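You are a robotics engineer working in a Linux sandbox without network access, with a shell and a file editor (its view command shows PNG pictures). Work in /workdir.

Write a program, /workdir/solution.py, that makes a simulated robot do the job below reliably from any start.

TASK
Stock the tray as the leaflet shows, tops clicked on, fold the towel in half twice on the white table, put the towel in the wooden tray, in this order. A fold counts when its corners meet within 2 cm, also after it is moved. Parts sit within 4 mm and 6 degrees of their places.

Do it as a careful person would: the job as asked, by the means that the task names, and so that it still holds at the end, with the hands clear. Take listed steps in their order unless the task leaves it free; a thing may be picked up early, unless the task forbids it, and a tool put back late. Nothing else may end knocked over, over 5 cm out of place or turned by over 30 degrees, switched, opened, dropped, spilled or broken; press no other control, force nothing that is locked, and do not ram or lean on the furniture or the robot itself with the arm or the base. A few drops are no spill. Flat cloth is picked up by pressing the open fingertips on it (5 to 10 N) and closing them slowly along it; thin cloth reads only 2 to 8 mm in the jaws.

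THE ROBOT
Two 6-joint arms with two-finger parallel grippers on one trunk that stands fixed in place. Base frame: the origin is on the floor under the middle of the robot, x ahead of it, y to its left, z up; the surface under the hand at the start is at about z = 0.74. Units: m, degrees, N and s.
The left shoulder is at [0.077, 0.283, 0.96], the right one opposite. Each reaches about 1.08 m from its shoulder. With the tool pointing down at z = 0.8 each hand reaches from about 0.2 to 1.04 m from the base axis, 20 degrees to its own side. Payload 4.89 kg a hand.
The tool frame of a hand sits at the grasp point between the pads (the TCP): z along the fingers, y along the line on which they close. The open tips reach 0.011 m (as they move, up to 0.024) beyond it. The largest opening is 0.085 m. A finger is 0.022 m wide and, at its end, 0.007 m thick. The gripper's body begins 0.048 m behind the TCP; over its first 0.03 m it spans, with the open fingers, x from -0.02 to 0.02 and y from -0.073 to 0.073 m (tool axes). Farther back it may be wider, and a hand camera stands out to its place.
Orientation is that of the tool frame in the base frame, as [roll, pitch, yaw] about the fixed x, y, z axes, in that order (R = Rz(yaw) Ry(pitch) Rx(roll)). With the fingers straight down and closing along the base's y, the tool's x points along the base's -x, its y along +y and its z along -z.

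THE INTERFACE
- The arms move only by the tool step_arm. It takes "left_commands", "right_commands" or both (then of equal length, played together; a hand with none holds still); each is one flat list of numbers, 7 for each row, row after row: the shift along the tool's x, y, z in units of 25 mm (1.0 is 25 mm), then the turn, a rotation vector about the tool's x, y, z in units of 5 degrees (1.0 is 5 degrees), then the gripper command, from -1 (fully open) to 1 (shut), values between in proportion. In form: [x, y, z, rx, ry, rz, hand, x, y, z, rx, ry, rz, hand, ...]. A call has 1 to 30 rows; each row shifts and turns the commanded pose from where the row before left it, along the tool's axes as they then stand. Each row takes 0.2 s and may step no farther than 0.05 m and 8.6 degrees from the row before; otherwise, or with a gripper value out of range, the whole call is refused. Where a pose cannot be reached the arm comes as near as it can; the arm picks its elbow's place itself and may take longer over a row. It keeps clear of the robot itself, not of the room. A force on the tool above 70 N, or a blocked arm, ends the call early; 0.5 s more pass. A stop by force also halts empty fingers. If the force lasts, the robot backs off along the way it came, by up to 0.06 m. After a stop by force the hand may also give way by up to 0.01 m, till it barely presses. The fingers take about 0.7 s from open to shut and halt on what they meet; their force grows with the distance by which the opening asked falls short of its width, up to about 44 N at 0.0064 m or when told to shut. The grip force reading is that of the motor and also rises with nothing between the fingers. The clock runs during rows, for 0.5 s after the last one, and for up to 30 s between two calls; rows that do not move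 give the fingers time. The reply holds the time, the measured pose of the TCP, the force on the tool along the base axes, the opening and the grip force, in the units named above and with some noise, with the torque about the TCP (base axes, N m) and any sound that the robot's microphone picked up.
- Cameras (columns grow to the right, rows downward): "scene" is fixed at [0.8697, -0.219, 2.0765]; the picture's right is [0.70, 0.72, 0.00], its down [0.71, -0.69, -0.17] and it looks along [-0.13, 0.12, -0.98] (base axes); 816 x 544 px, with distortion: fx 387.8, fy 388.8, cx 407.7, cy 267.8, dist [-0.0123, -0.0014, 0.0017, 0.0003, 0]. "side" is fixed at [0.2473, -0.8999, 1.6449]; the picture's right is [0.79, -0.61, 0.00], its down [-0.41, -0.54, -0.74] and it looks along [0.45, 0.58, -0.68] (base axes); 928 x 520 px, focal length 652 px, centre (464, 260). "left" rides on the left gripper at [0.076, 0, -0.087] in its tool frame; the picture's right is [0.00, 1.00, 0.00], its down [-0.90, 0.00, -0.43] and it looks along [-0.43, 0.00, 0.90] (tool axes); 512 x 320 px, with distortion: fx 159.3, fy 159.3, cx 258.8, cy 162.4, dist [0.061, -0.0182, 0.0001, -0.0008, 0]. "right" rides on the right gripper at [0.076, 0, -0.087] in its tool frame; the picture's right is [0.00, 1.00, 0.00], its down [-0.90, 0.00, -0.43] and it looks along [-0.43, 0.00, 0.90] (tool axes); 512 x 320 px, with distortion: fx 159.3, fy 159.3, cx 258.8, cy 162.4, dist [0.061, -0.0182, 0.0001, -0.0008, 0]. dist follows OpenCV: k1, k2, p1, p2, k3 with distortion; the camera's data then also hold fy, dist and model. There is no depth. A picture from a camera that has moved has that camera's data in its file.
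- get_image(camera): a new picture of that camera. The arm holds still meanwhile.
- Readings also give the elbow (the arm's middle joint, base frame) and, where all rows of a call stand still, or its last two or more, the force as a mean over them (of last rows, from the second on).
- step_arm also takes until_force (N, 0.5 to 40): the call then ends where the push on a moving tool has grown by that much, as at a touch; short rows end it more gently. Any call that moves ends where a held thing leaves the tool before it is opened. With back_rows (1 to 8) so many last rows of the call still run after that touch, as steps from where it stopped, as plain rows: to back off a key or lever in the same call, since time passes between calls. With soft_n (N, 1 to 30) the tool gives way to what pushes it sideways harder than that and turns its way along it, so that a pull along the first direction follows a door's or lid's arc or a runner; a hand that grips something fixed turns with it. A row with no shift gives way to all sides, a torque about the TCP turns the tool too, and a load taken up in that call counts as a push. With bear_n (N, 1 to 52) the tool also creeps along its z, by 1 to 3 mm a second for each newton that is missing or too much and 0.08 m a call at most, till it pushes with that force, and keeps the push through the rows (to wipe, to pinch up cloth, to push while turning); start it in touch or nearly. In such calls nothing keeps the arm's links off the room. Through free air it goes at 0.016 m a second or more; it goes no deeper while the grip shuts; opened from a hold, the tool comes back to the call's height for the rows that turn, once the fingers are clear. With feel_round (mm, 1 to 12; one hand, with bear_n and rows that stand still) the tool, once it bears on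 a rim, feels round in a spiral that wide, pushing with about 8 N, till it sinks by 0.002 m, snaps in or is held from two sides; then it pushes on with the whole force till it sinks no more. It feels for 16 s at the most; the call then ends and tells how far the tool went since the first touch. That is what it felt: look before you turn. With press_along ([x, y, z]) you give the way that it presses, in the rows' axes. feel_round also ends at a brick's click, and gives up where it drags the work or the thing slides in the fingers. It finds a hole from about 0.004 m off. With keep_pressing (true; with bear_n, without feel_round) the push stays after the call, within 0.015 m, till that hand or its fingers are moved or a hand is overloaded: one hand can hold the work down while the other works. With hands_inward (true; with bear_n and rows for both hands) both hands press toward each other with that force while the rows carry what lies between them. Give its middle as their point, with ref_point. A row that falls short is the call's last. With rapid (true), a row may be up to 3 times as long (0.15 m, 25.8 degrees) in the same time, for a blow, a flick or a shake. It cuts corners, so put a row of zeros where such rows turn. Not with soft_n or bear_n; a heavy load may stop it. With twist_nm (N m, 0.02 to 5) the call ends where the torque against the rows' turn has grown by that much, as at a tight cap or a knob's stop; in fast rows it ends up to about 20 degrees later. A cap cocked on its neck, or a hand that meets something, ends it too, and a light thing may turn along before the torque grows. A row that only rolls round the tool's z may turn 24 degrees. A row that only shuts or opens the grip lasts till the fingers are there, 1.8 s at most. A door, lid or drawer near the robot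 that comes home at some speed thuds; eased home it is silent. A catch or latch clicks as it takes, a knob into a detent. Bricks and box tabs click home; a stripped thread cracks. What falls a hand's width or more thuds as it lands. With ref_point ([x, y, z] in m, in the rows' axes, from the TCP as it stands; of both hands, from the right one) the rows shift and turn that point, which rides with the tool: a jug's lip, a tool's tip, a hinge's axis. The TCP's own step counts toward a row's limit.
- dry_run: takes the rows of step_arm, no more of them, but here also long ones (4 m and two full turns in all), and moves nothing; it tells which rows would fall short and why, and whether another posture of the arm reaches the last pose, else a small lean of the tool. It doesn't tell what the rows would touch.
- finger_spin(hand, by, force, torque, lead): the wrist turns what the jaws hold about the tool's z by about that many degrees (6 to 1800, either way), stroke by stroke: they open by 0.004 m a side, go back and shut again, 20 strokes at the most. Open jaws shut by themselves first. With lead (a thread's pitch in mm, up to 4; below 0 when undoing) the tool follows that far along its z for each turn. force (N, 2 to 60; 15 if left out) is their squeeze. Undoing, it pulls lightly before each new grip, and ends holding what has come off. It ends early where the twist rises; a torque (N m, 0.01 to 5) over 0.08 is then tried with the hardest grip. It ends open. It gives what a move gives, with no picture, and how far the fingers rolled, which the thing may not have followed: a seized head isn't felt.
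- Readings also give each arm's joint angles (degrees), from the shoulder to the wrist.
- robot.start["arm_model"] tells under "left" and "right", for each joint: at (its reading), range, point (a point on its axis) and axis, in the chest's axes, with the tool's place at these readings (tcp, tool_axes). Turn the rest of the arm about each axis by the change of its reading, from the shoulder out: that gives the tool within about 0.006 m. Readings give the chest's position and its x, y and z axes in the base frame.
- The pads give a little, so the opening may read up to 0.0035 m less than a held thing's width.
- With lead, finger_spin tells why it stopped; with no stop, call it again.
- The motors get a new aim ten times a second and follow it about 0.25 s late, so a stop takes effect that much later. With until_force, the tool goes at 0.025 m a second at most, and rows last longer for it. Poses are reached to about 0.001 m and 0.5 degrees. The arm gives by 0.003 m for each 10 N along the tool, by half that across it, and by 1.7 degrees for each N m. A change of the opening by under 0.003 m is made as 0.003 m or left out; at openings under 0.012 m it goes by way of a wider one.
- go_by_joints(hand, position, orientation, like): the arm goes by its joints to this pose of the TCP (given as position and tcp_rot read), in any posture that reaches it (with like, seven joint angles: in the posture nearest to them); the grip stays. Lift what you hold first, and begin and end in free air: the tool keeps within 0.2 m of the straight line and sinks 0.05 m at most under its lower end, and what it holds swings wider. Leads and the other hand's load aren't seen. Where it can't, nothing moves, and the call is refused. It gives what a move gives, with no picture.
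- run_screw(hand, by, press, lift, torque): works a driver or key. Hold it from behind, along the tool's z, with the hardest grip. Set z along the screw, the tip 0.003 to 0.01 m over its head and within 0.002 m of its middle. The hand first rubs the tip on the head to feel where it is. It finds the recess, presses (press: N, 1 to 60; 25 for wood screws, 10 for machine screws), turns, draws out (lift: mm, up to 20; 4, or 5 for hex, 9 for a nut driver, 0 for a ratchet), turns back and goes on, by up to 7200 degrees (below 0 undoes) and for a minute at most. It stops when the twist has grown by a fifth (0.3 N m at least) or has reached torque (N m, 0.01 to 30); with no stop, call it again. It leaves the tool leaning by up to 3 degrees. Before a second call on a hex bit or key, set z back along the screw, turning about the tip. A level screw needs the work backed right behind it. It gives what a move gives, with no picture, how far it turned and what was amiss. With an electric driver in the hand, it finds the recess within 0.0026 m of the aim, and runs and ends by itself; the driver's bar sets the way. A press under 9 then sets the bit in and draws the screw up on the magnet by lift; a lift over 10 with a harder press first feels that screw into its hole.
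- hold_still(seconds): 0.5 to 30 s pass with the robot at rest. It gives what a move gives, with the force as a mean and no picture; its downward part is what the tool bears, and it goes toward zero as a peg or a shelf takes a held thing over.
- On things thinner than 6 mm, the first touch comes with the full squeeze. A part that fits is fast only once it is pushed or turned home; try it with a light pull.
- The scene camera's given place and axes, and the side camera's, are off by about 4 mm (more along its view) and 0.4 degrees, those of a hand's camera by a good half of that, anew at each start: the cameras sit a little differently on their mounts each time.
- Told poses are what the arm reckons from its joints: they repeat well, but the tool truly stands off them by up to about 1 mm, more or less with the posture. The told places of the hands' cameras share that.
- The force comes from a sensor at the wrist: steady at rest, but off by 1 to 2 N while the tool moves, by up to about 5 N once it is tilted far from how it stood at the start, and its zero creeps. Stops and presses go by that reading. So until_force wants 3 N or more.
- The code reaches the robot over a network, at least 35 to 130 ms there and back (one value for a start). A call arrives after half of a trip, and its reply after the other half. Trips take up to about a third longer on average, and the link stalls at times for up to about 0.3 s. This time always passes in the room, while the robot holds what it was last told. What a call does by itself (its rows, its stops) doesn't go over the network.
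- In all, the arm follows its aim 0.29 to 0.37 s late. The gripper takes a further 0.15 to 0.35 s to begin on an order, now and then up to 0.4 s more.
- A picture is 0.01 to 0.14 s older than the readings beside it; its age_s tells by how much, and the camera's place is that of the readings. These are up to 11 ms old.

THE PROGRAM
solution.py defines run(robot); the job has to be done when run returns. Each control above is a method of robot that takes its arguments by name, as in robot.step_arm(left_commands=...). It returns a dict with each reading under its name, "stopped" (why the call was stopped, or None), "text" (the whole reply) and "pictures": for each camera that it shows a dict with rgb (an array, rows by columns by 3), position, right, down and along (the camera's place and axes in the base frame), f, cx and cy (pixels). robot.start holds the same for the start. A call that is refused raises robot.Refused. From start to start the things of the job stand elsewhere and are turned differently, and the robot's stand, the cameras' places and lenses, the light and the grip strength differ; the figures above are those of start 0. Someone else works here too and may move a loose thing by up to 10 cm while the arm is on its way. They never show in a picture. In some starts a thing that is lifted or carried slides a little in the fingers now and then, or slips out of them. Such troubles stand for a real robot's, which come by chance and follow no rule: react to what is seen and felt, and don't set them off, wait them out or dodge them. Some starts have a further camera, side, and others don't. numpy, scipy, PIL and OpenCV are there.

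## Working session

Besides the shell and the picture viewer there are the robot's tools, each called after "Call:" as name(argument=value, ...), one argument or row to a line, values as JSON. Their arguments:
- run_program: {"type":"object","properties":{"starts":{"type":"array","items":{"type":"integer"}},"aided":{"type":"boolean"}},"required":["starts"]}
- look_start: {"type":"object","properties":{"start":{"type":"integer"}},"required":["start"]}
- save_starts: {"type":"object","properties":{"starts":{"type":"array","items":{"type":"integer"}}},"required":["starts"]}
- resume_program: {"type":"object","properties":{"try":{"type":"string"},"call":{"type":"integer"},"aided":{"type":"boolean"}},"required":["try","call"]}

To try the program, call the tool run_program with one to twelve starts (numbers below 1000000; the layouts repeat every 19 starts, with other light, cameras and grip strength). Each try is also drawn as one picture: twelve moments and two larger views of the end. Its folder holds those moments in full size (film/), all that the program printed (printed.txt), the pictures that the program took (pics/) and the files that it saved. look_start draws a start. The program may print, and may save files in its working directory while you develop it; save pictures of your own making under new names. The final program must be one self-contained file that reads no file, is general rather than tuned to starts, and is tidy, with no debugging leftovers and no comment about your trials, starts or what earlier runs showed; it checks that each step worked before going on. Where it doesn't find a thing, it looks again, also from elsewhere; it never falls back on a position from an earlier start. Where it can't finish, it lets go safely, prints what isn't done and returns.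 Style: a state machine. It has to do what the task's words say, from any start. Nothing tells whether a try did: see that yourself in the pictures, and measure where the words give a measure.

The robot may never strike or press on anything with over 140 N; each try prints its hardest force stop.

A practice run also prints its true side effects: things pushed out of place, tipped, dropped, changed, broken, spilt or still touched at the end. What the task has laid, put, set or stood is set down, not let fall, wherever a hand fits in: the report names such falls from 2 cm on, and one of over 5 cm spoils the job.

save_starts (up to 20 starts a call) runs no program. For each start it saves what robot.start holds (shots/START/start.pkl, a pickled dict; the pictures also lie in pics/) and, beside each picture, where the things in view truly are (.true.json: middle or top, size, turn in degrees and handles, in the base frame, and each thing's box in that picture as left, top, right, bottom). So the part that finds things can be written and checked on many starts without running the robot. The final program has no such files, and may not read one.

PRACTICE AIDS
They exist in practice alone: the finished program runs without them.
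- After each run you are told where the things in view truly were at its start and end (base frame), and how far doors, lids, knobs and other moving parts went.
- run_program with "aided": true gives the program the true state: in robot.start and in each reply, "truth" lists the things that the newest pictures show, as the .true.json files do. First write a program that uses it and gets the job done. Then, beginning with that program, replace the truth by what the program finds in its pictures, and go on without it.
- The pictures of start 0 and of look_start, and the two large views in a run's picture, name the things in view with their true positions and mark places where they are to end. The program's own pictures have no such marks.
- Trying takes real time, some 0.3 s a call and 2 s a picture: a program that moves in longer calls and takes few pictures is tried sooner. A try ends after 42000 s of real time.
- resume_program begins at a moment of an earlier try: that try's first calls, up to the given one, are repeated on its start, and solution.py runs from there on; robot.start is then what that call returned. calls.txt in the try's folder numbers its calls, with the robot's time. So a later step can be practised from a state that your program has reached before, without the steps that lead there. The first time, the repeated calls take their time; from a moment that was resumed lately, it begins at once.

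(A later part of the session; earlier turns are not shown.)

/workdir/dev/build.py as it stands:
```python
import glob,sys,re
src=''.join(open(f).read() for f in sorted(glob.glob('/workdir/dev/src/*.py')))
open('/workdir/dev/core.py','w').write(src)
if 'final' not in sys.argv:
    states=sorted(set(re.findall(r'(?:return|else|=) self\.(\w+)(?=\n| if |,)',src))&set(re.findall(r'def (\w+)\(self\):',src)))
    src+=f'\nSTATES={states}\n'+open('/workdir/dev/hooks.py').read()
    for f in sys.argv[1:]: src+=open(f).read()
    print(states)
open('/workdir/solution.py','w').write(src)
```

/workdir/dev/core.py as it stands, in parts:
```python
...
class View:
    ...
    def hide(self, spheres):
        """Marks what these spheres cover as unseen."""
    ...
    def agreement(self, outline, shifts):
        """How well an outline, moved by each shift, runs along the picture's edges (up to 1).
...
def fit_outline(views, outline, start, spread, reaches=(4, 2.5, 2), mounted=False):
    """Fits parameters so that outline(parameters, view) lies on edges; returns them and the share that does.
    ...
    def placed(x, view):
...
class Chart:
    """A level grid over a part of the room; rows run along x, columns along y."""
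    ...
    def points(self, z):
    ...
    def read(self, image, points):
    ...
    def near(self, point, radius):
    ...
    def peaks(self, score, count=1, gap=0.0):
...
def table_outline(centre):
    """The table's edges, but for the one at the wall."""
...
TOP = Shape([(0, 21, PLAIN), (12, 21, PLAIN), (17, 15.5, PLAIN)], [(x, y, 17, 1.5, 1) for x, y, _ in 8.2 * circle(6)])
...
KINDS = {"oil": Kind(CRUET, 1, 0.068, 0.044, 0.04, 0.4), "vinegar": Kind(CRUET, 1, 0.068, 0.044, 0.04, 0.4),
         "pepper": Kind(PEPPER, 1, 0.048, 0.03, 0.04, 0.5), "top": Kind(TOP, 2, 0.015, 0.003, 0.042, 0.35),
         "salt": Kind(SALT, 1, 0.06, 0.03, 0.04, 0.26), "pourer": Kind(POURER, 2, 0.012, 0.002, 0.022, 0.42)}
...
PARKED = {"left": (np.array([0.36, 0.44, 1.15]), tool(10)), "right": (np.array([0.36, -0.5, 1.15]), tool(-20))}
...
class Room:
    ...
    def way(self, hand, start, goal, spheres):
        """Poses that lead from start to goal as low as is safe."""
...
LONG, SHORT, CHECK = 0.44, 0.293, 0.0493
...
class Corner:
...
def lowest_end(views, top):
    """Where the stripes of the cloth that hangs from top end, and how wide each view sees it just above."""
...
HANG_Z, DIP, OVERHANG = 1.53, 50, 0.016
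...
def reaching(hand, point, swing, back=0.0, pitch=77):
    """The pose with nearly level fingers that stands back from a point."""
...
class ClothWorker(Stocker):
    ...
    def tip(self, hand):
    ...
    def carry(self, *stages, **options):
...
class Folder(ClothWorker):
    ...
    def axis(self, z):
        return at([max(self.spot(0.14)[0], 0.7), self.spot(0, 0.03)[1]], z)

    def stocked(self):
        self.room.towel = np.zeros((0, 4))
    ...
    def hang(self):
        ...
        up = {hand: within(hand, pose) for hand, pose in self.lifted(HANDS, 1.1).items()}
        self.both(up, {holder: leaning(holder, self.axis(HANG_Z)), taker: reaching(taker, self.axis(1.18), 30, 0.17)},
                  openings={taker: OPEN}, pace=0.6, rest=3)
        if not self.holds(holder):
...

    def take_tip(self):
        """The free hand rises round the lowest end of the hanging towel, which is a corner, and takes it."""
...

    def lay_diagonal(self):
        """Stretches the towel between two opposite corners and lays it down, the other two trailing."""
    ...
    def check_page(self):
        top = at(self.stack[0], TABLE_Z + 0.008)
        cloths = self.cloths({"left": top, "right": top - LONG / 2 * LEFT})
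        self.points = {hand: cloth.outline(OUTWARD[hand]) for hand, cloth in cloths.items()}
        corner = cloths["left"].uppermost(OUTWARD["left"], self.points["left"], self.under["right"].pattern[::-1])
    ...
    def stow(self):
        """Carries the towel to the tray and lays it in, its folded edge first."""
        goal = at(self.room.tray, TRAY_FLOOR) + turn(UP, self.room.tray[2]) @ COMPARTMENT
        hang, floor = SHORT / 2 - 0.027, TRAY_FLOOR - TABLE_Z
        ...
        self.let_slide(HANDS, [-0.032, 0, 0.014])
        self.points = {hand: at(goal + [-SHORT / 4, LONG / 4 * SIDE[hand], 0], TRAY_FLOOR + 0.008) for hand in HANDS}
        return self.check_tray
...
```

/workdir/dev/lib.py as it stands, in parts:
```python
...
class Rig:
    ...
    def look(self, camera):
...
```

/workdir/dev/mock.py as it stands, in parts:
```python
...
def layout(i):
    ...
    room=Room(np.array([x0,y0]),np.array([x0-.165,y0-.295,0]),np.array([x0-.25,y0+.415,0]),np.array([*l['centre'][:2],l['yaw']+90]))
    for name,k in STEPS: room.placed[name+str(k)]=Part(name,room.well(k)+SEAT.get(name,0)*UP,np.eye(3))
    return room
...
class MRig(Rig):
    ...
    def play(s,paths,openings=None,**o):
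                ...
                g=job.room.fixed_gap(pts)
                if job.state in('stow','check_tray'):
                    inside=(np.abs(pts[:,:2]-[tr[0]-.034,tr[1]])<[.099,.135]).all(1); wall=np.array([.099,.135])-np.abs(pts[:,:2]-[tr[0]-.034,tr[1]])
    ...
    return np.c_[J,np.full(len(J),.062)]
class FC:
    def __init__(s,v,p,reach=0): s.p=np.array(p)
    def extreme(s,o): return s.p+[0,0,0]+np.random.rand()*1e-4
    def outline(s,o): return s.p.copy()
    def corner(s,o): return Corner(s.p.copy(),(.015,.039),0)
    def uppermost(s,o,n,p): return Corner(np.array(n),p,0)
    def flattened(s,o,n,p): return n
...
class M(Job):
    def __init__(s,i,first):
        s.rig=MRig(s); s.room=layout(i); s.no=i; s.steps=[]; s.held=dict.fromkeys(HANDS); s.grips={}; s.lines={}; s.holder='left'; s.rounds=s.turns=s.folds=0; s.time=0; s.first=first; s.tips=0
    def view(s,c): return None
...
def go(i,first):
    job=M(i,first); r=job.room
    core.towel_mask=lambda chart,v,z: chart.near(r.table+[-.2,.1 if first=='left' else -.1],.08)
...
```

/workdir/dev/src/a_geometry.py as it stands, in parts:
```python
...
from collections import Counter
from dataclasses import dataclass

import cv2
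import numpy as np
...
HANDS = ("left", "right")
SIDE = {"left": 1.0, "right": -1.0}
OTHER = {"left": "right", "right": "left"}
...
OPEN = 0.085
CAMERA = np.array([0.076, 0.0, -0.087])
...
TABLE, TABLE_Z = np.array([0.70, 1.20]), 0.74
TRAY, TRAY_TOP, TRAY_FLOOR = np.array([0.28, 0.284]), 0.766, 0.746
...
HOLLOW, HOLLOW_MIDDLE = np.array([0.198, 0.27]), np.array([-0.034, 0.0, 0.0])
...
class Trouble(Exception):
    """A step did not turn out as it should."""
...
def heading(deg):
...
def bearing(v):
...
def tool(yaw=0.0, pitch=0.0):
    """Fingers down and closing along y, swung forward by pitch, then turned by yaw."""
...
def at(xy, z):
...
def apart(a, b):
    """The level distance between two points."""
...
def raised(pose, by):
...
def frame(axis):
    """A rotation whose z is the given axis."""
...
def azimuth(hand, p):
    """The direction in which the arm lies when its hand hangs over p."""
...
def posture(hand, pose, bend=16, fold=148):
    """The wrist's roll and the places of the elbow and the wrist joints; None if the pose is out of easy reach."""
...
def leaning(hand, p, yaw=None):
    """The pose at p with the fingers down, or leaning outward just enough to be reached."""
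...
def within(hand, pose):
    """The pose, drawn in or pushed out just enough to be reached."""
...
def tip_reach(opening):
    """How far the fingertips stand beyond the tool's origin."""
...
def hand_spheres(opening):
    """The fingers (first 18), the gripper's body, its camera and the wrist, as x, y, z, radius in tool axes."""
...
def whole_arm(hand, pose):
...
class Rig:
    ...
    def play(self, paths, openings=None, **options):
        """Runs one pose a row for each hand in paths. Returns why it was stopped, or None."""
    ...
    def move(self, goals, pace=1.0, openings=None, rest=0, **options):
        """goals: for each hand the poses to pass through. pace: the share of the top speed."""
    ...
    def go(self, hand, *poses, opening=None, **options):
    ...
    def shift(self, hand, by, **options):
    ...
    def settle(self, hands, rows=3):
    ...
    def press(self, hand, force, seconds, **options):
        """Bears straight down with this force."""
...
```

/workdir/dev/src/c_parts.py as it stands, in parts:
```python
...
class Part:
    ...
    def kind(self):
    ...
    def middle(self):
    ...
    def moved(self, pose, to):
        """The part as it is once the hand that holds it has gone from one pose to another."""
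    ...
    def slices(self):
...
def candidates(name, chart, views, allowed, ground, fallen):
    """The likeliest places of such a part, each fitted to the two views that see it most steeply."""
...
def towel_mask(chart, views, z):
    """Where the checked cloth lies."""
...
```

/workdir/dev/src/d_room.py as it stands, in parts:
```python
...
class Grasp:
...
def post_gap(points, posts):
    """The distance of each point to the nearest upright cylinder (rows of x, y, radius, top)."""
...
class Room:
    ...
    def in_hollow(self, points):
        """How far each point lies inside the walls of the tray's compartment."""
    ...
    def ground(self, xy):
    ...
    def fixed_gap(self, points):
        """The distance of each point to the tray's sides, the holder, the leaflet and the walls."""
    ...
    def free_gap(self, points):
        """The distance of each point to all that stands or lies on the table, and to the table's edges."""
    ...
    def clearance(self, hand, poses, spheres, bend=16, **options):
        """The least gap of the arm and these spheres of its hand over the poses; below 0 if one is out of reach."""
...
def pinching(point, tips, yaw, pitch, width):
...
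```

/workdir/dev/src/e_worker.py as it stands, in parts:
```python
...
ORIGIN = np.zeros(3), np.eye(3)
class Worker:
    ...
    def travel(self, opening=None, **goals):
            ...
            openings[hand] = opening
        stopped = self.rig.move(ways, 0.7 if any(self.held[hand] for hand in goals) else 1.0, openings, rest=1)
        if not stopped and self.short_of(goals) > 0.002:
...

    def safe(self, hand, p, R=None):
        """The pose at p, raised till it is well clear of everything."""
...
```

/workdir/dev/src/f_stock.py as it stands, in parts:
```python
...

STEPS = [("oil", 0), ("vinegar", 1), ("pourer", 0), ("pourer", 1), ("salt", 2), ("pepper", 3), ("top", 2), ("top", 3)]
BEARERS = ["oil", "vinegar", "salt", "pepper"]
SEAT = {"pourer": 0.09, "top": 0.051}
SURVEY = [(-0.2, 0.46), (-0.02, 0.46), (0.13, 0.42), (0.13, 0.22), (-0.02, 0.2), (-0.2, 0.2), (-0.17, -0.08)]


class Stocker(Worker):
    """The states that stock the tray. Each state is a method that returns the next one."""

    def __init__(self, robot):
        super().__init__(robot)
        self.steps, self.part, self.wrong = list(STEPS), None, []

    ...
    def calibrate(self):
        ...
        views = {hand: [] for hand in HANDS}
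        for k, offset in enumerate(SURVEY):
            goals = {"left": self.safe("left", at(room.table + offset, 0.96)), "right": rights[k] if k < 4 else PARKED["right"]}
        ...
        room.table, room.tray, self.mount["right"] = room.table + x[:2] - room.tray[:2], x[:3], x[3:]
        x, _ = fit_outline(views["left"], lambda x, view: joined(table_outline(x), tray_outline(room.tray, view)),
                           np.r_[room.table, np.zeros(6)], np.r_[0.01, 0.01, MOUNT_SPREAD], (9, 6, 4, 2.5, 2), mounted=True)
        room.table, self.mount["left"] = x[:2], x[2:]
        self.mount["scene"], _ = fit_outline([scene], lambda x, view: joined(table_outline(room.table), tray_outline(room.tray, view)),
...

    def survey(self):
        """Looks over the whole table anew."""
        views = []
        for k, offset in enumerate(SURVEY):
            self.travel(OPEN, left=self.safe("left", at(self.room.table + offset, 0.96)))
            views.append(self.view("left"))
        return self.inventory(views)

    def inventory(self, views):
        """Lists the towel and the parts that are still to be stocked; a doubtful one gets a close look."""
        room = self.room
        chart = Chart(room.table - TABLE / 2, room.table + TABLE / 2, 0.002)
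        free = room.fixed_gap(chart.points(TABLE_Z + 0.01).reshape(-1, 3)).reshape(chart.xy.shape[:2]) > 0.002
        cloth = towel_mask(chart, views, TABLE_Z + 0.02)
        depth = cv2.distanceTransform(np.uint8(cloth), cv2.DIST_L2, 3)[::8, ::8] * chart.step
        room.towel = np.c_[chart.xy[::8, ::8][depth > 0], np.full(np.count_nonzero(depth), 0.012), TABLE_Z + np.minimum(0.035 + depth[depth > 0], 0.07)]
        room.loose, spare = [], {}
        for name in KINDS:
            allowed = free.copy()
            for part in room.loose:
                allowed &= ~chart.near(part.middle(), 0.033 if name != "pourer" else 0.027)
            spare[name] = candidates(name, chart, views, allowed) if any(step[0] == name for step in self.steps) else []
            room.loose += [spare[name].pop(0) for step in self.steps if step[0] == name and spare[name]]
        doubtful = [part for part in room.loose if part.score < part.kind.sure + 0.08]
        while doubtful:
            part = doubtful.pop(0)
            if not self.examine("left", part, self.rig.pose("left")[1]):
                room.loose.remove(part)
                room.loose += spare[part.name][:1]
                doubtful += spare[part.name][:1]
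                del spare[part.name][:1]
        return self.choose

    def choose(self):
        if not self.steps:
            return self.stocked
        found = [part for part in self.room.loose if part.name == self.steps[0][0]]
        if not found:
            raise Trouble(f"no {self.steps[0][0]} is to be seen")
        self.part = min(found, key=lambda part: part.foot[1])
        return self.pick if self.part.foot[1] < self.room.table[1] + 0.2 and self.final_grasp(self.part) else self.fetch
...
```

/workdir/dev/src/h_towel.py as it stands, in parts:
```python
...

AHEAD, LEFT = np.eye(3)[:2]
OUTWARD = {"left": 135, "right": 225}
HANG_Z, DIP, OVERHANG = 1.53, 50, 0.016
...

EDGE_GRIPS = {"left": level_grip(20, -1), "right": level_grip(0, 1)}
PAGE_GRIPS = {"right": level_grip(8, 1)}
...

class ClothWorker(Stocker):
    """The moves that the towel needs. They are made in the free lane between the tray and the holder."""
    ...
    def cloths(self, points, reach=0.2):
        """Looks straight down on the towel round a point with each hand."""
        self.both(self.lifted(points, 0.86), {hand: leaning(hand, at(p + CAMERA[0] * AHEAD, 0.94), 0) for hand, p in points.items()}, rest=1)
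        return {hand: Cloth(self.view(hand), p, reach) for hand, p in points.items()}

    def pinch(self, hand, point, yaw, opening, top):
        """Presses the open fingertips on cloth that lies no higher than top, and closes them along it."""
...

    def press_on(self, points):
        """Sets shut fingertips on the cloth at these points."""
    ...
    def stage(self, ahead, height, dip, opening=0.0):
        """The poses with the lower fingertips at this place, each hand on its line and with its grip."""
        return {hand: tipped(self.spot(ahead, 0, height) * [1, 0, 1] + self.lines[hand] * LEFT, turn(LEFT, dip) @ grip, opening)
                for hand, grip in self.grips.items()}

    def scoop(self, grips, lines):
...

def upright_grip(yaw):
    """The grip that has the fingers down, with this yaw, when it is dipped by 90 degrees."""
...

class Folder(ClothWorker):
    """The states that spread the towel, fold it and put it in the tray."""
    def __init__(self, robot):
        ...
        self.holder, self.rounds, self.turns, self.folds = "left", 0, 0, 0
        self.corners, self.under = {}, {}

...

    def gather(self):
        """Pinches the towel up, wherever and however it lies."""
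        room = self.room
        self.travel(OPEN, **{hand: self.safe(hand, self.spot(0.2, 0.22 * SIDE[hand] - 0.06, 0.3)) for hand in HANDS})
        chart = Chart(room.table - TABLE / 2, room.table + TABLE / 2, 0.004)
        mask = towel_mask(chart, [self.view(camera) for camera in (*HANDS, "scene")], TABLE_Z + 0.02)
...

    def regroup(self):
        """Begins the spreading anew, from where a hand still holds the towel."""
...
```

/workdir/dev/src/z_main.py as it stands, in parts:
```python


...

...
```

```bash
cd /workdir && python - <<'E'
import os
S='dev/src/'
old=open(S+'f_stock.py').read(); tw=open(S+'h_towel.py').read()
os.rename(S+'g_cloth.py',S+'f_cloth.py'); os.remove(S+'f_stock.py'); os.remove(S+'h_towel.py')
k=tw.index("def upright_grip"); cw,fo=tw[:k].rstrip('\n')+'\n',tw[k:]
def rep(s,a,b):
    assert a in s,a
    return s.replace(a,b,1)
# ---- cloth worker
cw=rep(cw,"AHEAD, LEFT = np.eye(3)[:2]\n","")
cw=rep(cw,"class ClothWorker(Stocker):","class ClothWorker(Worker):")
k=fo.index("class Folder"); cw=rep(cw,"EDGE_GRIPS = ",fo[:k]+"EDGE_GRIPS = "); fo=fo[k:]
cw=rep(cw,'''        """Looks straight down on the towel round a point with each hand."""
        self.both(self.lifted(points, 0.86), {hand: leaning(hand, at(p + CAMERA[0] * AHEAD, 0.94), 0) for hand, p in points.items()}, rest=1)
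''','''        """Looks straight down on the towel round a point with each hand."""
        aside = max(0.34 - apart(*points.values()), 0) / 2 if len(points) > 1 else 0.0
        self.both(self.lifted(points, 0.86),
                  {hand: leaning(hand, at(p + [CAMERA[0], aside * SIDE[hand], 0], 0.94), 0) for hand, p in points.items()}, rest=1)
''')
cw=rep(cw,'''    def press_on(self''','''    def pinch_up(self):
        """Pinches the towel, wherever and however it lies. Returns the hand that has it."""
        room = self.room
        self.travel(OPEN, **{hand: self.safe(hand, self.spot(0.2, 0.22 * SIDE[hand] - 0.06, 0.3)) for hand in HANDS})
        chart = Chart(room.table - TABLE / 2, room.table + TABLE / 2, 0.004)
        mask = towel_mask(chart, [self.view(camera) for camera in (*HANDS, "scene")], TABLE_Z + 0.02)
        for part in room.loose:
            mask &= ~chart.near(part.middle(), 0.04)
        depth = cv2.distanceTransform(np.pad(np.uint8(mask), 1), cv2.DIST_L2, 3)[1:-1, 1:-1] * chart.step
        for level, xy in chart.peaks(depth, 12, 0.03):
            for hand in sorted(HANDS, key=lambda hand: -SIDE[hand] * (xy[1] - self.spot(0, -0.2)[1])):
                yaw = azimuth(hand, xy)
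                poses = [leaning(hand, at(xy, z), yaw) for z in (0.89, TRAY_TOP + 0.03)]
                if level > 0.02 and room.clearance(hand, poses, hand_spheres(0.05), towel=False) > 0.005:
                    self.travel(**{hand: poses[0], OTHER[hand]: PARKED[OTHER[hand]]})
                    if not self.pinch(hand, xy, yaw, 0.05, 0.06):
                        raise Trouble("the towel did not come up in the jaws")
                    return hand
        raise Trouble("no place is seen at which the towel can be taken")

    def lay_heap(self, hand, point):
        """Lets the towel that hangs from a hand sink onto this point, and lets go of it."""
        high = leaning(hand, at(point, 1.33))
        self.rig.go(hand, within(hand, self.lifted([hand], 1.33)[hand]), high, pace=0.4, rest=4)
        self.rig.go(hand, leaning(hand, at(point, 0.85)), pace=0.35)
        self.rig.grip(hand, 0.05)
        self.rig.shift(hand, 0.06 * UP)

    def press_on(self''')
cw=rep(cw,'''        """The poses with the lower fingertips at this place, each hand on its line and with its grip."""
        return {hand: tipped(self.spot(ahead, 0, height) * [1, 0, 1] + self.lines[hand] * LEFT, turn(LEFT, dip) @ grip, opening)
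                for hand, grip in self.grips.items()}
''','''        """The poses with the lower fingertips at this place, each hand on its line and with its grip, dipped as far as it can be."""
        options = [{hand: tipped(self.spot(ahead, 0, height) * [1, 0, 1] + self.lines[hand] * LEFT, turn(LEFT, dip + change) @ grip, opening)
                    for hand, grip in self.grips.items()} for change in sorted(range(-24, 25, 3), key=abs)]
        return next((poses for poses in options if all(posture(hand, pose, 32, 159) for hand, pose in poses.items())), options[0])
''')
open(S+'g_clothworker.py','w').write(cw)
# ---- stocker
a=old.index("    def survey(self)")
st=old[:a]
st=rep(st,"class Stocker(Worker):","class Stocker(ClothWorker):")
st=rep(st,"self.steps, self.part, self.wrong = list(STEPS), None, []",'self.steps, self.part, self.hand, self.clicks = list(STEPS), None, "left", 0')
st=rep(st,"SURVEY = [(-0.2, 0.46), (-0.02, 0.46), (0.13, 0.42), (0.13, 0.22), (-0.02, 0.2), (-0.2, 0.2), (-0.17, -0.08)]",
 '''SURVEY = {"left": [(-0.2, 0.46), (-0.02, 0.46), (0.13, 0.42), (0.13, 0.22), (-0.02, 0.2), (-0.2, 0.2), (-0.17, -0.08)],
          "right": [(-0.17, -0.5), (-0.15, -0.3), (-0.02, -0.08)]}''')
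st=rep(st,"enumerate(SURVEY):",'enumerate(SURVEY["left"]):')
st=rep(st,'''        x, _ = fit_outline(views["left"]''','''        shifts = np.arange(-0.035, 0.035, 0.001)[:, None] * AHEAD
        room.table = room.table + shifts[sum(view.agreement(table_outline(room.table), shifts) for view in views["left"]).argmax(), :2]
        x, _ = fit_outline(views["left"]''')
st=rep(st,"(9, 6, 4, 2.5, 2), mounted=True)\n        room.table, self.mount[\"left\"]","(6, 4, 2.5, 2), mounted=True)\n        room.table, self.mount[\"left\"]")
st=rep(st,"STEPS = [","RIM = {\"pourer\": 0.0105, \"top\": 0.009}        # how far above its seat a part meets the rim; 0.02 at the wells\nSTEPS = [")
st+='''    def survey(self):
        """Looks over the whole table anew."""
        views = []
        for k in range(len(SURVEY["left"])):
            goals = {hand: self.safe(hand, at(self.room.table + offsets[k], 0.96)) for hand, offsets in SURVEY.items() if k < len(offsets)}
            self.travel(OPEN, **{**PARKED, **goals})
            views += [self.view(hand) for hand in goals]
        for view in views:
            for part in self.room.placed.values():
                view.hide(part.slices() + [0, 0, 0, 0.004])
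        return self.inventory(views)

    def inventory(self, views):
        """Lists the towel and the parts that are still to be stocked; a doubtful one gets a close look."""
        room = self.room
        chart = Chart(room.table - TABLE / 2, room.table + TABLE / 2, 0.002)
        free = room.fixed_gap(chart.points(TABLE_Z + 0.01).reshape(-1, 3)).reshape(chart.xy.shape[:2]) > 0.002
        cloth = towel_mask(chart, views, TABLE_Z + 0.02)
        depth = cv2.distanceTransform(np.uint8(cloth), cv2.DIST_L2, 3)[::8, ::8] * chart.step
        tops = TABLE_Z + np.minimum(0.035 + depth[depth > 0], 0.07)
        room.towel, room.loose, spare = np.c_[chart.xy[::8, ::8][depth > 0], np.full(len(tops), 0.012), tops], [], {}
        for name in KINDS:
            wanted, allowed = sum(step[0] == name for step in self.steps), free.copy()
            for part in room.loose:
                allowed &= ~chart.near(part.middle(), 0.033 if name != "pourer" else 0.027)
            found = candidates(name, chart, views, allowed, room.ground, name in self.fallen) if wanted else []
            room.loose, spare[name] = room.loose + found[:wanted], found[wanted:wanted + 3]
        doubtful = [part for part in room.loose if part.score < part.kind.sure + 0.08]
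        while doubtful:
            part = doubtful.pop(0)
            hand = "left" if part.foot[1] > room.table[1] - 0.1 else "right"
            if not self.examine(hand, part, self.rig.pose(hand)[1]):
                room.loose.remove(part)
                room.loose += spare[part.name][:1]
                doubtful += spare[part.name][:1]
                del spare[part.name][:1]
        return self.choose

    def choose(self):
        """Decides which part comes next, and how it is got."""
        if not self.steps:
            return self.stocked
        room, name = self.room, self.steps[0][0]
        found = sorted((part for part in room.loose if part.name == name), key=lambda part: part.foot[1])
        bare = [part for part in found if part.lying and name != "pourer" or post_gap(at(part.middle(), TABLE_Z)[None], room.towel) > 0.012]
        for self.part in bare:
            if self.part.foot[1] < room.table[1] + 0.2 and room.final_grasp(self.part):
                return self.pick
            for self.hand in HANDS:
                if room.plain_grasp(self.hand, self.part, tool()):
                    return self.fetch
        if bare:
            return self.make_room
        if found or name in self.fallen:
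            return self.uncover
        self.fallen.add(name)
        raise Trouble(f"no {name} is to be seen")

    def make_room(self):
        """Sets aside the neighbour of a part that can't be taken."""
        for part in sorted(self.room.loose, key=lambda part: apart(part.middle(), self.part.middle()))[1:]:
            for self.hand in HANDS:
                if apart(part.middle(), self.part.middle()) < 0.16 and self.room.plain_grasp(self.hand, part, tool()):
                    self.part = part
                    return self.fetch
        raise Trouble(f"there is no room to take the {self.part.name}")

    def uncover(self):
        """Moves the towel to the freest place, for it may hide a part or lie against one."""
        room, hand = self.room, self.pinch_up()
        spots = Chart(room.table + [-0.24, -0.04], room.table + [0.14, 0.48], 0.02).points(TABLE_Z + 0.012).reshape(-1, 3)
        spots = spots[[bool(posture(hand, leaning(hand, at(spot, 1.33)))) for spot in spots]]
        self.lay_heap(hand, spots[room.free_gap(spots).argmax()])
        return self.survey

    def seize(self, hand, plan):
        """Looks at the chosen part once more and takes it by the grasp that plan gives. Returns whether there was one."""
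        part = self.part
        grasp = plan(part)
        if not self.examine(hand, part, grasp.pose[1], 0.06):
            raise Trouble(f"the {part.name} is not where it was")
        grasp = plan(part)
        if grasp:
            self.take(hand, part, grasp)
        return grasp is not None

    def fetch(self):
        """Takes a part that the right hand can't fit from where it is."""
        hand, like = self.hand, tool(azimuth(self.hand, self.part.foot))
        if not self.seize(hand, lambda part: self.room.plain_grasp(hand, part, like)):
            return self.choose
        return self.hand_over if self.part.upright or self.part.lying else self.turn_over

    def turn_over(self):
        """Passes a top that lay on its head to the other hand, which takes it the right way up."""
        rig, giver, taker = self.rig, self.hand, OTHER[self.hand]
        held, point = self.held[giver], at([max(self.spot(0.1)[0], 0.58), self.spot(0, -0.1)[1]], 1.02)
        R = PASSING[giver] @ turn(LEFT, -np.degrees(np.arctan2(held.axes[0, 2], held.axes[2, 2])))
        self.travel(**{giver: (point - R @ held.foot, R)})
        part, R = held.moved(ORIGIN, rig.pose(giver)), PASSING[giver] @ turn([1, SIDE[giver], 0], 180)
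        width, tips = part.kind.width, part.kind.tips
        pose = part.point(tips) - R[:, 2] * tip_reach(width), R
        rig.go(taker, self.lifted([taker], 1.0)[taker], (pose[0] - 0.1 * R[:, 2], R), opening=width + 0.022, pace=0.7)
        if not self.has(giver) or rig.go(taker, pose, pace=0.15, until_force=6, rest=1):
            rig.go(taker, (pose[0] - 0.1 * R[:, 2], R))
            raise Trouble("the top could not be passed on")
        self.shut_on(taker, part, Grasp(pinching(point, TABLE_Z + tips, azimuth(taker, point), 0, width), width, width + 0.022))
        self.let_go(giver)
        rig.shift(giver, -0.1 * rig.pose(giver)[1][:, 2], pace=0.5)
        self.travel(**{giver: PARKED[giver]})
        self.hand = taker
        return self.hand_over

    def hand_over(self):
        self.set_down(self.hand)
        return self.choose

    def set_down(self, hand):
        """Sets the held part down in a free place, turned as the right hand needs it."""
        room, (p, R) = self.room, self.taken[hand].pose
        part = self.held[hand].moved(ORIGIN, (p, R))
        spots = Chart(room.table + [-0.24, -0.12], room.table + [-0.02, 0.2], 0.02).points(TABLE_Z + 0.012).reshape(-1, 3)
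        for spot in spots[np.argsort(0.1 * spots[:, 1] + 0.05 * spots[:, 0] - np.minimum(room.free_gap(spots), 0.08))][:40]:
            for T in (turn(UP, a) for a in sorted(range(-165, 181, 15), key=abs)):
                pose = at(spot, TABLE_Z) + T @ (p - room.ground(part.middle())), T @ R
                there = part.moved((p, R), pose)
                if room.clearance(hand, [raised(pose, 0.012), raised(pose, 0.12)], hand_spheres(part.kind.width + 0.016)) > 0.012 \\
                        and (there.upright or abs(bearing(there.axes[:, 2])) < 80) and room.final_grasp(there):
                    self.travel(**{hand: raised(pose, 0.02)})
                    self.lower(hand, pose)
                    if not self.has(hand):
                        raise Trouble(f"the {part.name} slipped from the jaws")
                    self.let_go(hand)
                    room.loose.append(there)
                    return
        raise Trouble("no free place to set a part down")

    def pick(self):
        return self.fit if self.seize("right", self.room.final_grasp) else self.choose

    def seat(self):
        """Where the foot of the next part belongs."""
        name, well = self.steps[0]
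        return self.room.placed[BEARERS[well], well].point(SEAT[name]) if name in SEAT else self.room.well(well)

    def fit(self):
        """Puts the held part in its well or on its bearer."""
        rig, held, name = self.rig, self.held["right"], self.steps[0][0]
        pitch, rim = np.degrees(np.arctan2(-held.axes[0, 2], -held.axes[2, 2])), RIM.get(name, 0.02)
        R = tool(self.room.tray[2] + (0 if abs(pitch) > 25 else 90), pitch)
        self.travel(right=(self.seat() - R @ held.foot + (rim + 0.02) * UP, R))
        self.clicks = rig.clicks
        for _ in range(3):
            pose = self.seat() - R @ held.foot, R
            rig.go("right", raised(pose, rim + 0.009), pace=0.2, rest=1)
            early = self.lower("right", pose)
            if abs(pitch) < 25 or early < 0.004 or abs(early - rim) < 0.0025 or not self.has("right"):
                break
            held.foot[2] += (early - rim) / np.cos(np.radians(pitch))       # it has slid along the fingers and met the rim
            rig.shift("right", 0.012 * UP)
        if name not in SEAT and early > 0.011 and self.has("right"):
            rig.press("right", 8, 1.0, feel_round=4)
        for force in {"pourer": (20, 35, 48), "top": (20,)}.get(name, ()):
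            if rig.clicks == self.clicks and self.has("right"):
                rig.press("right", force, 2.4)
                rig.settle(["right"], 1)
        if not self.has("right") or rig.pose("right")[0][2] - pose[0][2] > (0.006 if name == "pourer" else 0.011):
            rig.shift("right", 0.03 * UP)
            raise Trouble(f"the {name} did not go into its place")
        self.let_go("right")
        return self.check

    def check(self):
        """A cruet or shaker has to be seen in its well; a top or pourer has to have clicked."""
        room, step = self.room, self.steps[0]
        part = room.placed[step] = Part(step[0], self.seat(), np.eye(3))
        if part.name in SEAT:
            done = self.rig.clicks > self.clicks or self.press_home(part)
        else:
            done = self.examine("right", part, tool(90), 0.06) and apart(part.foot, self.seat()) < 0.004
        if not done:
            self.fallen.add(room.placed.pop(step).name)
            raise Trouble(f"the {part.name} is not fast in its place")
        self.steps.pop(0)
        return self.choose

    def press_home(self, part):
        """Presses on a top, or on a pourer's collar, with the fingertips. Returns whether it clicks."""
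        rig, (opening, height) = self.rig, (0.0095, 0.021) if part.name == "pourer" else (0.0, TOP.height)
        pose = part.point(height + tip_reach(opening)), tool(self.room.tray[2] + 90)
        rig.shift("right", 0.05 * UP)
        rig.go("right", raised(pose, 0.05), opening=opening, rest=3)
        rig.go("right", raised(pose, 0.014), pace=0.2)
        if -0.004 < self.lower("right", pose) < 0.012:
            for force in (30, 42, 52):
                if rig.clicks == self.clicks:
                    rig.press("right", force, 2.4)
        rig.shift("right", 0.05 * UP)
        return rig.clicks > self.clicks

    def recover(self):
        """Frees the hands before the table is looked over again. A part that was lost over its place is sought there first."""
        following = self.survey
        for hand in HANDS:
            if self.has(hand):
                self.set_down(hand)
            elif self.held[hand]:
                part, self.held[hand] = self.held[hand].moved(ORIGIN, self.rig.pose(hand)), None
                self.fallen.add(part.name)
                if apart(part.foot, self.seat()) < 0.015:
                    self.clicks, following = self.rig.clicks, self.check
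        return following
'''
st=rep(st,"\n\nclass Stocker",'PASSING = {hand: turn(AHEAD, -SIDE[hand] * 90) @ tool() for hand in HANDS}\n\n\nclass Stocker')
open(S+'h_stock.py','w').write(st)
# ---- folder
fo="\n\n# ---------------------------------------------------------------- folding the towel\n\n"+fo
fo=rep(fo,"class Folder(ClothWorker):","class Folder(Stocker):")
a=fo.index("    def gather(self)"); b=fo.index("    def regroup")
fo=fo[:a]+'''    def gather(self):
        self.holder, self.rounds = self.pinch_up(), 0
        return self.hang

'''+fo[b:]
fo=rep(fo,"self.corners, self.under = {}, {}","self.corners, self.under, self.points, self.stack, self.neat = {}, {}, {}, None, False")
open(S+'i_towel.py','w').write(fo)
open(S+'z_main.py','w').write('''

# ---------------------------------------------------------------- the whole job

PATIENCE = 14       # troubles borne in the stocking, and as many again with the towel


class Job(Folder):
    def run(self):
        state, troubles, rounds = self.overview, Counter(), Counter()
        while state:
            try:
                rounds[state.__name__] += 1
                if rounds[state.__name__] > {"uncover": 4, "make_room": 6}.get(state.__name__, 80):
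                    raise Trouble(f"{state.__name__} does not help")
                state = state()
            except (Trouble, self.rig.robot.Refused) as trouble:
                print(trouble)
                troubles[bool(self.steps)] += 1
                if troubles[bool(self.steps)] > PATIENCE:
                    return self.give_up()
                state = self.overview if state in (self.overview, self.calibrate) and not self.rig.robot is None and not self.room_known \\
                    else self.recover if self.steps else self.regroup

    def give_up(self):
        """Lets go safely and tells what is not done."""
        undone = [f"the {name} for well {well + 1}" for name, well in self.steps] + ["a fold of the towel"] * (2 - self.folds)
        print("Not done: " + ", ".join(undone + ["the towel in the tray"]))
        for hand in HANDS if self.room else ():
            try:
                if self.has(hand):
                    self.set_down(hand)
                elif self.holds(hand):
                    self.lay_heap(hand, self.spot(0.2))
                self.travel(OPEN, **{hand: PARKED[hand]})
            except (Trouble, self.rig.robot.Refused) as trouble:
                print(trouble)


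def run(robot):
    Job(robot).run()
'''.replace(""" and not self.rig.robot is None and not self.room_known \\
                    else"""," else"))
E
cat > /tmp/a.py <<'E'
import sys; sys.path.insert(0,'/workdir/dev')
from ld import *
from t_face import joints
from itertools import product
res=[]
for giver in ['left']:
  taker=OTHER[giver]
  for az,el,roll,sg in product(range(-150,-29,15),range(-60,61,15),range(0,360,45),(1,-1)):
    z=heading(az)*np.cos(np.radians(el))+UP*np.sin(np.radians(el)); R1=frame(z)@turn(UP,roll); R2=R1@turn([1,sg,0],180)
    worst=1e9
    for x,y,tilt in product((.58,.69),(-.1,.05),(0,-25,38)):
        p=np.array([x,y,1.02]); G=(p,R1@turn(LEFT,tilt)); T=(p+.0*z,R2); T0=(p+.1*z,R2)
        ok=[posture(h,P,25) for h,P in ((giver,G),(taker,T),(taker,T0))]
        if None in ok: worst=-1; break
        low=min((s[:,2]-s[:,3]).min() for s in (whole_arm(giver,G),whole_arm(taker,T0)))
        far=max((s[:,0]+s[:,3]).max() for s in (whole_arm(giver,G),whole_arm(taker,T0)))-x
        j5=min(90-abs(joints(h,P)[4]-90) for h,P in ((giver,G),(taker,T),(taker,T0)))
        worst=min(worst,(low-.86)*1000,j5,(.25-far)*500,min(160-abs(o[0]) for o in ok))
    res.append((round(worst),az,el,roll,sg))
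print(sorted(res)[::-1][:12])
E
python dev/build.py final; python /tmp/a.py
```

```text
[(-1, -30, 60, 315, 1), (-1, -30, 60, 315, -1), (-1, -30, 60, 270, 1), (-1, -30, 60, 270, -1), (-1, -30, 60, 225, 1), (-1, -30, 60, 225, -1), (-1, -30, 60, 180, 1), (-1, -30, 60, 180, -1), (-1, -30, 60, 135, 1), (-1, -30, 60, 135, -1), (-1, -30, 60, 90, 1), (-1, -30, 60, 90, -1)]
```

```bash
cd /workdir && cat > /tmp/a.py <<'E'
import sys; sys.path.insert(0,'/workdir/dev')
from ld import *
from t_face import joints
from itertools import product
giver,taker='left','right'
for x,zz in ((.58,1.02),(.69,1.02),(.69,1.1)):
  print(x,zz)
  for el in range(-60,61,20):
    row=[]
    for az in range(-170,-9,20):
      z=heading(az)*np.cos(np.radians(el))+UP*np.sin(np.radians(el)); best=''
      p=np.array([x,-.03,zz]); g=sum(posture(giver,(p,frame(z)@turn(UP,r)),22) is not None for r in range(0,360,90)); t=sum(all(posture(taker,(p+d*z,frame(-z)@turn(UP,r)),22) is not None for d in (0,.07)) for r in range(0,360,90))
      row.append(f'{g}{t}')
    print(f'{el:4}',*row)
E
python /tmp/a.py
```

```text
0.58 1.02
 -60 40 40 40 40 40 43 43 40 40
 -40 30 30 30 40 40 43 43 40 40
 -20 00 30 30 40 40 33 33 30 30
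   0 03 00 30 00 00 30 33 30 30
  20 03 03 33 43 03 03 03 03 00
  40 04 03 33 43 03 03 03 03 00
  60 04 04 03 03 03 03 03 03 03
0.69 1.02
 -60 00 30 40 40 40 40 40 40 40
 -40 00 00 30 30 30 30 30 30 40
 -20 00 00 30 30 40 33 30 30 30
   0 03 03 03 00 00 30 30 30 30
  20 03 03 03 03 03 03 00 00 00
  40 03 03 03 03 03 03 03 00 00
  60 04 03 03 03 03 03 03 00 00
0.69 1.1
 -60 00 00 40 40 40 40 40 40 40
 -40 00 00 30 30 30 30 30 30 40
 -20 00 00 00 30 40 30 30 30 30
   0 03 03 03 00 00 30 30 30 30
  20 03 03 03 03 03 03 30 30 30
  40 03 03 03 03 03 03 00 00 00
  60 04 03 03 03 03 03 03 00 00
```

```bash
cd /workdir && python - <<'E'
def sub(f,a,b):
    s=open(f).read(); assert a in s,(f,a); open(f,'w').write(s.replace(a,b,1))
H='dev/src/h_stock.py'; s=open(H).read()
a=s.index("    def turn_over"); b=s.index("    def hand_over")
s=s[:a]+'''    def passing(self, giver):
        """The giver's pose in which its top faces the other hand, and that hand's orientation."""
        held, taker, spheres = self.held[giver], OTHER[giver], hand_spheres(0.064)
        tilt = turn(LEFT, -np.degrees(np.arctan2(held.axes[0, 2], held.axes[2, 2])))
        for ahead, z, y, yaw, pitch, roll, sign in product((0.1, 0.05, -0.02), (1.02, 1.08, 1.14), (0.0, 0.1, -0.1), (65, 75, 55), (70, 50),
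                                                           range(0, 360, 45), (1, -1)):
            axes, point = tool(-yaw * SIDE[giver], pitch) @ turn(UP, roll), at([max(self.spot(ahead)[0], 0.52), y], z)
            pose, R = (point - axes @ tilt @ held.foot, axes @ tilt), axes @ turn([1, sign, 0], 180)
            if self.room.clearance(giver, [pose], spheres, 22) > 0.02 \\
                    and self.room.clearance(taker, [(point - back * R[:, 2], R) for back in (0.02, 0.1)], spheres, 22) > 0.02:
                return pose, R
        raise Trouble("there is no room to pass the top on")

    def turn_over(self):
        """Passes a top that lay on its head to the other hand, which takes it the right way up."""
        rig, giver, taker = self.rig, self.hand, OTHER[self.hand]
        pose, R = self.passing(giver)
        part = self.held[giver].moved(ORIGIN, pose)
        width, tips = part.kind.width, part.kind.tips
        there, ready = ((part.point(tips) - (tip_reach(width) + back) * R[:, 2], R) for back in (0.0, 0.08))
        self.travel(width + 0.022, **{taker: ready})
        self.follow({giver: self.room.way(giver, rig.pose(giver), pose, self.bulk(giver), True)}, {})
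        if rig.go(taker, there, pace=0.15, until_force=6, rest=1):
            rig.go(taker, ready)
            raise Trouble("the top could not be passed on")
        self.shut_on(taker, part, Grasp(pinching(part.foot, TABLE_Z + tips, azimuth(taker, part.foot), 0, width), width, width + 0.022))
        self.let_go(giver)
        rig.go(taker, ready, pace=0.4)
        self.travel(**{giver: PARKED[giver]})
        self.hand = taker
        return self.hand_over

'''+s[b:]
s=s.replace('PASSING = {hand: turn(AHEAD, -SIDE[hand] * 90) @ tool() for hand in HANDS}\n','')
open(H,'w').write(s)
sub('dev/src/a_geometry.py',"from dataclasses import dataclass\n","from dataclasses import dataclass\nfrom itertools import product\n")
E_='dev/src/e_worker.py'; s=open(E_).read()
a=s.index("        stopped = self.rig.move(ways"); b=s.index("    def safe(")
s=s[:a]+'''        self.follow(ways, openings)

    def follow(self, ways, openings):
        def short():
            return max(np.linalg.norm(self.rig.pose(hand)[0] - way[-1][0]) for hand, way in ways.items())

        stopped = self.rig.move(ways, 0.7 if any(self.held[hand] for hand in ways) else 1.0, openings, rest=1)
        if not stopped and short() > 0.002:
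            stopped = self.rig.settle(ways)
        if stopped or short() > 0.012:
            raise Trouble(f"a hand did not get where it should ({stopped})")

'''+s[b:]
open(E_,'w').write(s)
T='dev/src/i_towel.py'
sub(T,'return at([max(self.spot(0.14)[0], 0.7), self.spot(0, 0.03)[1]], z)','return at([max(self.spot(0.14)[0], 0.73), self.spot(0, 0.03)[1]], z)')
s=open(T).read()
a=s.index("    def take_tip"); b=s.index("    def lay_diagonal")
s=s[:a]+'''    def swings(self, hand, end):
        """Three ways, as unlike as may be, from which the hand can come at the end of the hanging towel."""
        able = [swing for swing in range(-30, 31, 10) if self.room.clearance(
            hand, [reaching(hand, end + rise * UP, swing, back, pitch) for rise, back, pitch in ((0.03, 0.13, 77), (-0.04, 0.11, 90), (-0.04, 0, 90))],
            hand_spheres(OPEN)) > 0.012]
        if len(able) < 3:
            raise Trouble("the end of the hanging towel is out of reach")
        return able[-1], able[len(able) // 2], able[0]

    def take_tip(self):
        """The free hand rises round the lowest end of the hanging towel, which is a corner, and takes it."""
        rig, holder, taker = self.rig, self.holder, OTHER[self.holder]
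        top, views = self.tip(holder), []
        self.rounds += 1
        if self.rounds > 9 or not self.holds(holder):
            raise Trouble("no corner of the towel could be taken")
        end, _ = lowest_end([self.view(taker)], top)
        end = at(top, 1.27 if end is None else max(end[2], 1.0))
        swings = self.swings(taker, end)
        for swing in swings:
            rig.go(taker, reaching(taker, end + 0.03 * UP, swing, 0.13), rest=2)
            views.append(self.view(taker))
        end, widths = lowest_end(views, top)
        if end is not None and apart(end, top) < 0.12:
            swing = swings[np.argmin(widths)]
            rig.go(taker, reaching(taker, end - 0.04 * UP, swing, 0.11, 90), reaching(taker, end - 0.04 * UP, swing, 0.004, 90), pace=0.7)
            rig.go(taker, reaching(taker, end + 0.018 * UP, swing, 0.004, 90), pace=0.25, rest=1)
            rig.play({taker: [rig.pose(taker)] * 6}, {taker: [0.06, 0.04, 0.02, 0, 0, 0]})
            if self.holds(taker):
                return self.lay_diagonal if top[2] - end[2] > 0.41 else self.swap
            rig.grip(taker, OPEN)
            rig.go(taker, reaching(taker, end - 0.03 * UP, swing, 0.11, 90), pace=0.7)
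        yaw = azimuth(holder, top) + (0, 65, -65)[self.rounds % 3]
        self.both({holder: leaning(holder, self.axis(HANG_Z), yaw), taker: self.waiting(taker)}, pace=0.6, rest=4)
        return self.take_tip

    def swap(self):
        """The hand that held the towel leaves it to the other one."""
        holder, taker = self.holder, OTHER[self.holder]
        self.carry({hand: tipped(self.axis(1.16 if hand == holder else 1.26) + 0.09 * SIDE[hand] * LEFT,
                                 tool(-25 * SIDE[hand], 45)) for hand in HANDS}, pace=0.6)
        self.rig.grip(holder, OPEN)
        self.holder = taker
        return self.hang

'''+s[b:]
s=s.replace('''        self.both(up, {holder: leaning(holder, self.axis(HANG_Z)), taker: reaching(taker, self.axis(1.18), 30, 0.17)},
                  openings={taker: OPEN}, pace=0.6, rest=3)''','''        self.both(up, {holder: leaning(holder, self.axis(HANG_Z)), taker: self.waiting(taker)}, openings={taker: OPEN}, pace=0.6, rest=3)''')
s=s.replace('''    def stocked(self)''','''    def waiting(self, hand):
        return reaching(hand, self.axis(1.15), 0, 0.17)

    def stocked(self)''')
s=s.replace('''        top = at(self.stack[0], TABLE_Z + 0.008)
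        cloths =''','''        top = at(self.stack[0], TABLE_Z + 0.008)
        self.rig.go("right", self.lifted(["right"], 0.86)["right"], leaning("right", at(top + [CAMERA[0], -0.28, 0], 0.94), 0))
        cloths =''')
s=s.replace("turn(UP, self.room.tray[2]) @ COMPARTMENT","turn(UP, self.room.tray[2]) @ HOLLOW_MIDDLE")
a=s.index("        self.points = {hand: at(goal + [-SHORT / 4")
s=s[:a]+'''        self.points = {"right": goal + 0.008 * UP}
        return self.check_tray

    def check_tray(self):
        """The towel has to lie in the tray's compartment, no larger than it was folded."""
        self.both(self.lifted(HANDS, 0.9), pace=0.6)
        self.rig.go("left", PARKED["left"])
        points = self.cloths(self.points)["right"].points
        size = np.diff(np.percentile(points @ turn(UP, self.room.tray[2])[:2, :2], [0.2, 99.8], axis=0), axis=0)[0]
        if np.percentile(self.room.in_hollow(np.c_[points, points[:, 0]]), 0.2) < -0.006 or np.abs(size - [SHORT / 2, LONG / 2]).max() > 0.028:
            raise Trouble("the towel does not lie folded in the tray")
        return self.finish

    def finish(self):
        self.travel(OPEN, **PARKED)
'''
open(T,'w').write(s)
M='dev/mock.py'
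sub(M,"    def extreme(s,o)","    points=property(lambda s: s.p[:2]+np.random.uniform(-1,1,(900,2))*[.073,.11])\n    def extreme(s,o)")
sub(M,"""    def corner(s,o): return Corner(s.p.copy(),(.015,.039),0)""","""    def corner(s,o):
        CNT[0]+=1; return Corner(s.p.copy(),(.015,.039),100*(CNT[0] in (2,3)))""")
sub(M,"class FC:","CNT=[0]\nclass FC:")
sub(M,"job=M(i,first);","CNT[0]=0; job=M(i,first);")
sub(M,"s.first=first;","s.first=first; s.taken={};")
s=open(M).read(); a=s.index("                if job.state in('stow'"); b=s.index("                things="); open(M,'w').write(s[:a]+s[b:])
sub(M,"room.placed[name+str(k)]","room.placed[name,k]")
E
python dev/build.py final; python dev/mock.py 2>&1 | grep -v -E "^(lay_diag|take_flap|fold_over|check_fold|take_end|turn_page)" | cut -c1-175
```

```text
time 281.7000000000002
gather       l sh -31@0   el 21@18  111@0   nod 45@18  144@8   j5 90@0   90@0    roll -12@3    20@0    d 301@0   things -1@3    table 27@0    arms 293@1   step 15@3
gather       r sh -29@0   el 58@7   118@0   nod 81@0   148@0   j5 90@0   90@0    roll -20@0    15@16   d 310@0   things 9@18    table 27@0    arms 293@1   step 10@7
hang         l sh -36@1   el 26@0   136@1   nod 81@7   204@0   j5 89@0   115@1   roll 0@0      23@1    d 263@1   things 4@3     table 55@1    arms 146@1   step 11@0
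hang         r sh -35@3   el 23@1   128@3   nod 83@0   203@0   j5 70@3   93@1    roll -20@0    3@1     d 276@3   things 41@16   table 55@16   arms 146@1   step 11@16
take_tip     r sh 5@3     el 54@1   119@3   nod 162@1  248@3   j5 27@7   123@0   roll -26@3    9@3     d 427@3   things 19@8    table 72@1    arms 111@3   step 15@3
swap         l sh 2@1     el 37@0   102@16  nod 107@8  201@16  j5 65@0   144@7   roll -1@0     24@1    d 471@16  things 86@3    table 400@3   arms 37@1    step 12@8
swap         r sh 13@3    el 33@1   90@3    nod 129@3  198@3   j5 76@3   116@7   roll -7@3     5@1     d 555@3   things 260@8   table 395@8   arms 37@1    step 10@1
take_tip     l sh -9@1    el 82@3   133@1   nod 157@1  254@0   j5 54@1   158@17  roll -10@1    32@1    d 335@1   things 28@3    table 78@3    arms 6@1     step 17@1
spread       l sh -29@8   el 38@7   137@8   nod 85@7   148@8   j5 89@1   91@0    roll -93@3    62@1    d 314@8   things 51@3    table 47@0    arms 177@17  step 5@0
spread       r sh -16@0   el 22@7   127@0   nod 82@1   137@0   j5 87@1   90@0    roll -44@18   113@17  d 397@0   things 30@18   table 47@0    arms 177@17  step 6@7
take_edge    l sh -11@8   el 26@7   156@8   nod 76@18  240@16  j5 50@3   102@0   roll -128@3   54@1    d 284@16  things 37@0    table 22@0    arms 141@1   step 31@16
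take_edge    r sh -5@0    el 20@7   155@0   nod 82@16  243@3   j5 78@0   114@16  roll -43@18   122@16  d 279@3   things 16@7    table 22@0    arms 141@1   step 30@3
lay_out      l sh -22@8   el 38@7   155@8   nod 86@0   221@16  j5 53@0   73@0    roll -128@3   -92@1   d 299@16  things 59@3    table 41@0    arms 141@1   step 15@16
lay_out      r sh -16@0   el 34@1   155@0   nod 93@1   224@3   j5 87@1   111@16  roll 96@18    122@16  d 291@3   things 50@0    table 44@0    arms 141@1   step 15@0
leave_flat   l sh 42@8    el 30@7   88@8    nod 81@18  115@8   j5 70@1   75@3    roll -104@3   -92@1   d 697@8   things 103@16  table 35@0    arms 141@16  step 4@0
leave_flat   r sh 44@0    el 27@7   83@0    nod 87@16  114@0   j5 84@16  89@7    roll 96@3     108@16  d 720@0   things 32@16   table 38@0    arms 141@16  step 5@7
check_page   r sh 28@3    el 41@1   86@3    nod 104@1  149@3   j5 90@0   128@1   roll -41@7    32@16   d 671@3   things 73@0    table 80@0    arms 31@16   step 8@1
check_page   l sh -26@0   el 92@7   114@8   nod 86@7   119@0   j5 90@0   90@0    roll -1@3     18@1    d 331@18  things 1@18    table 210@0   arms 205@16  step 7@0
take_folded  l sh -1@0    el 92@7   154@0   nod 115@7  252@0   j5 87@0   109@1   roll -22@0    82@1    d 278@0   things 42@7    table 18@1    arms 60@1    step 27@0
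take_folded  r sh -1@0    el 65@1   153@0   nod 111@1  250@0   j5 73@7   93@0    roll -80@7    36@16   d 286@0   things 26@1    table 18@1    arms 60@1    step 26@0
stow         l sh 8@0     el 33@7   154@0   nod 123@7  241@0   j5 76@0   113@1   roll 48@0     84@1    d 285@0   things 2@3     table 28@0    arms 151@1   step 11@0
stow         r sh 0@0     el 87@7   162@8   nod 118@18 239@0   j5 44@0   81@0    roll -159@0   -71@0   d 270@8   things 2@3     table 28@0    arms 151@1   step 10@0
check_tray   l sh -33@0   el 71@18  129@16  nod 80@0   197@16  j5 74@0   91@8    roll 7@3      62@1    d 293@0   things -1@3    table 70@0    arms 151@1   step 10@0
check_tray   r sh -16@8   el 68@7   161@8   nod 106@7  199@16  j5 44@0   91@1    roll -159@0   2@1     d 270@8   things 28@3    table 70@0    arms 151@1   step 18@0
finish       l sh -31@0   el 111@0  111@0   nod 80@0   80@0    j5 90@0   90@0    roll 20@0     20@0    d 301@0   things -1@3    table 434@0   arms 473@0   step 0@0
finish       r sh -29@0   el 76@7   114@0   nod 81@0   116@0   j5 90@0   90@0    roll -20@0    2@1     d 310@0   things 99@16   table 243@1   arms 473@0   step 8@7
```

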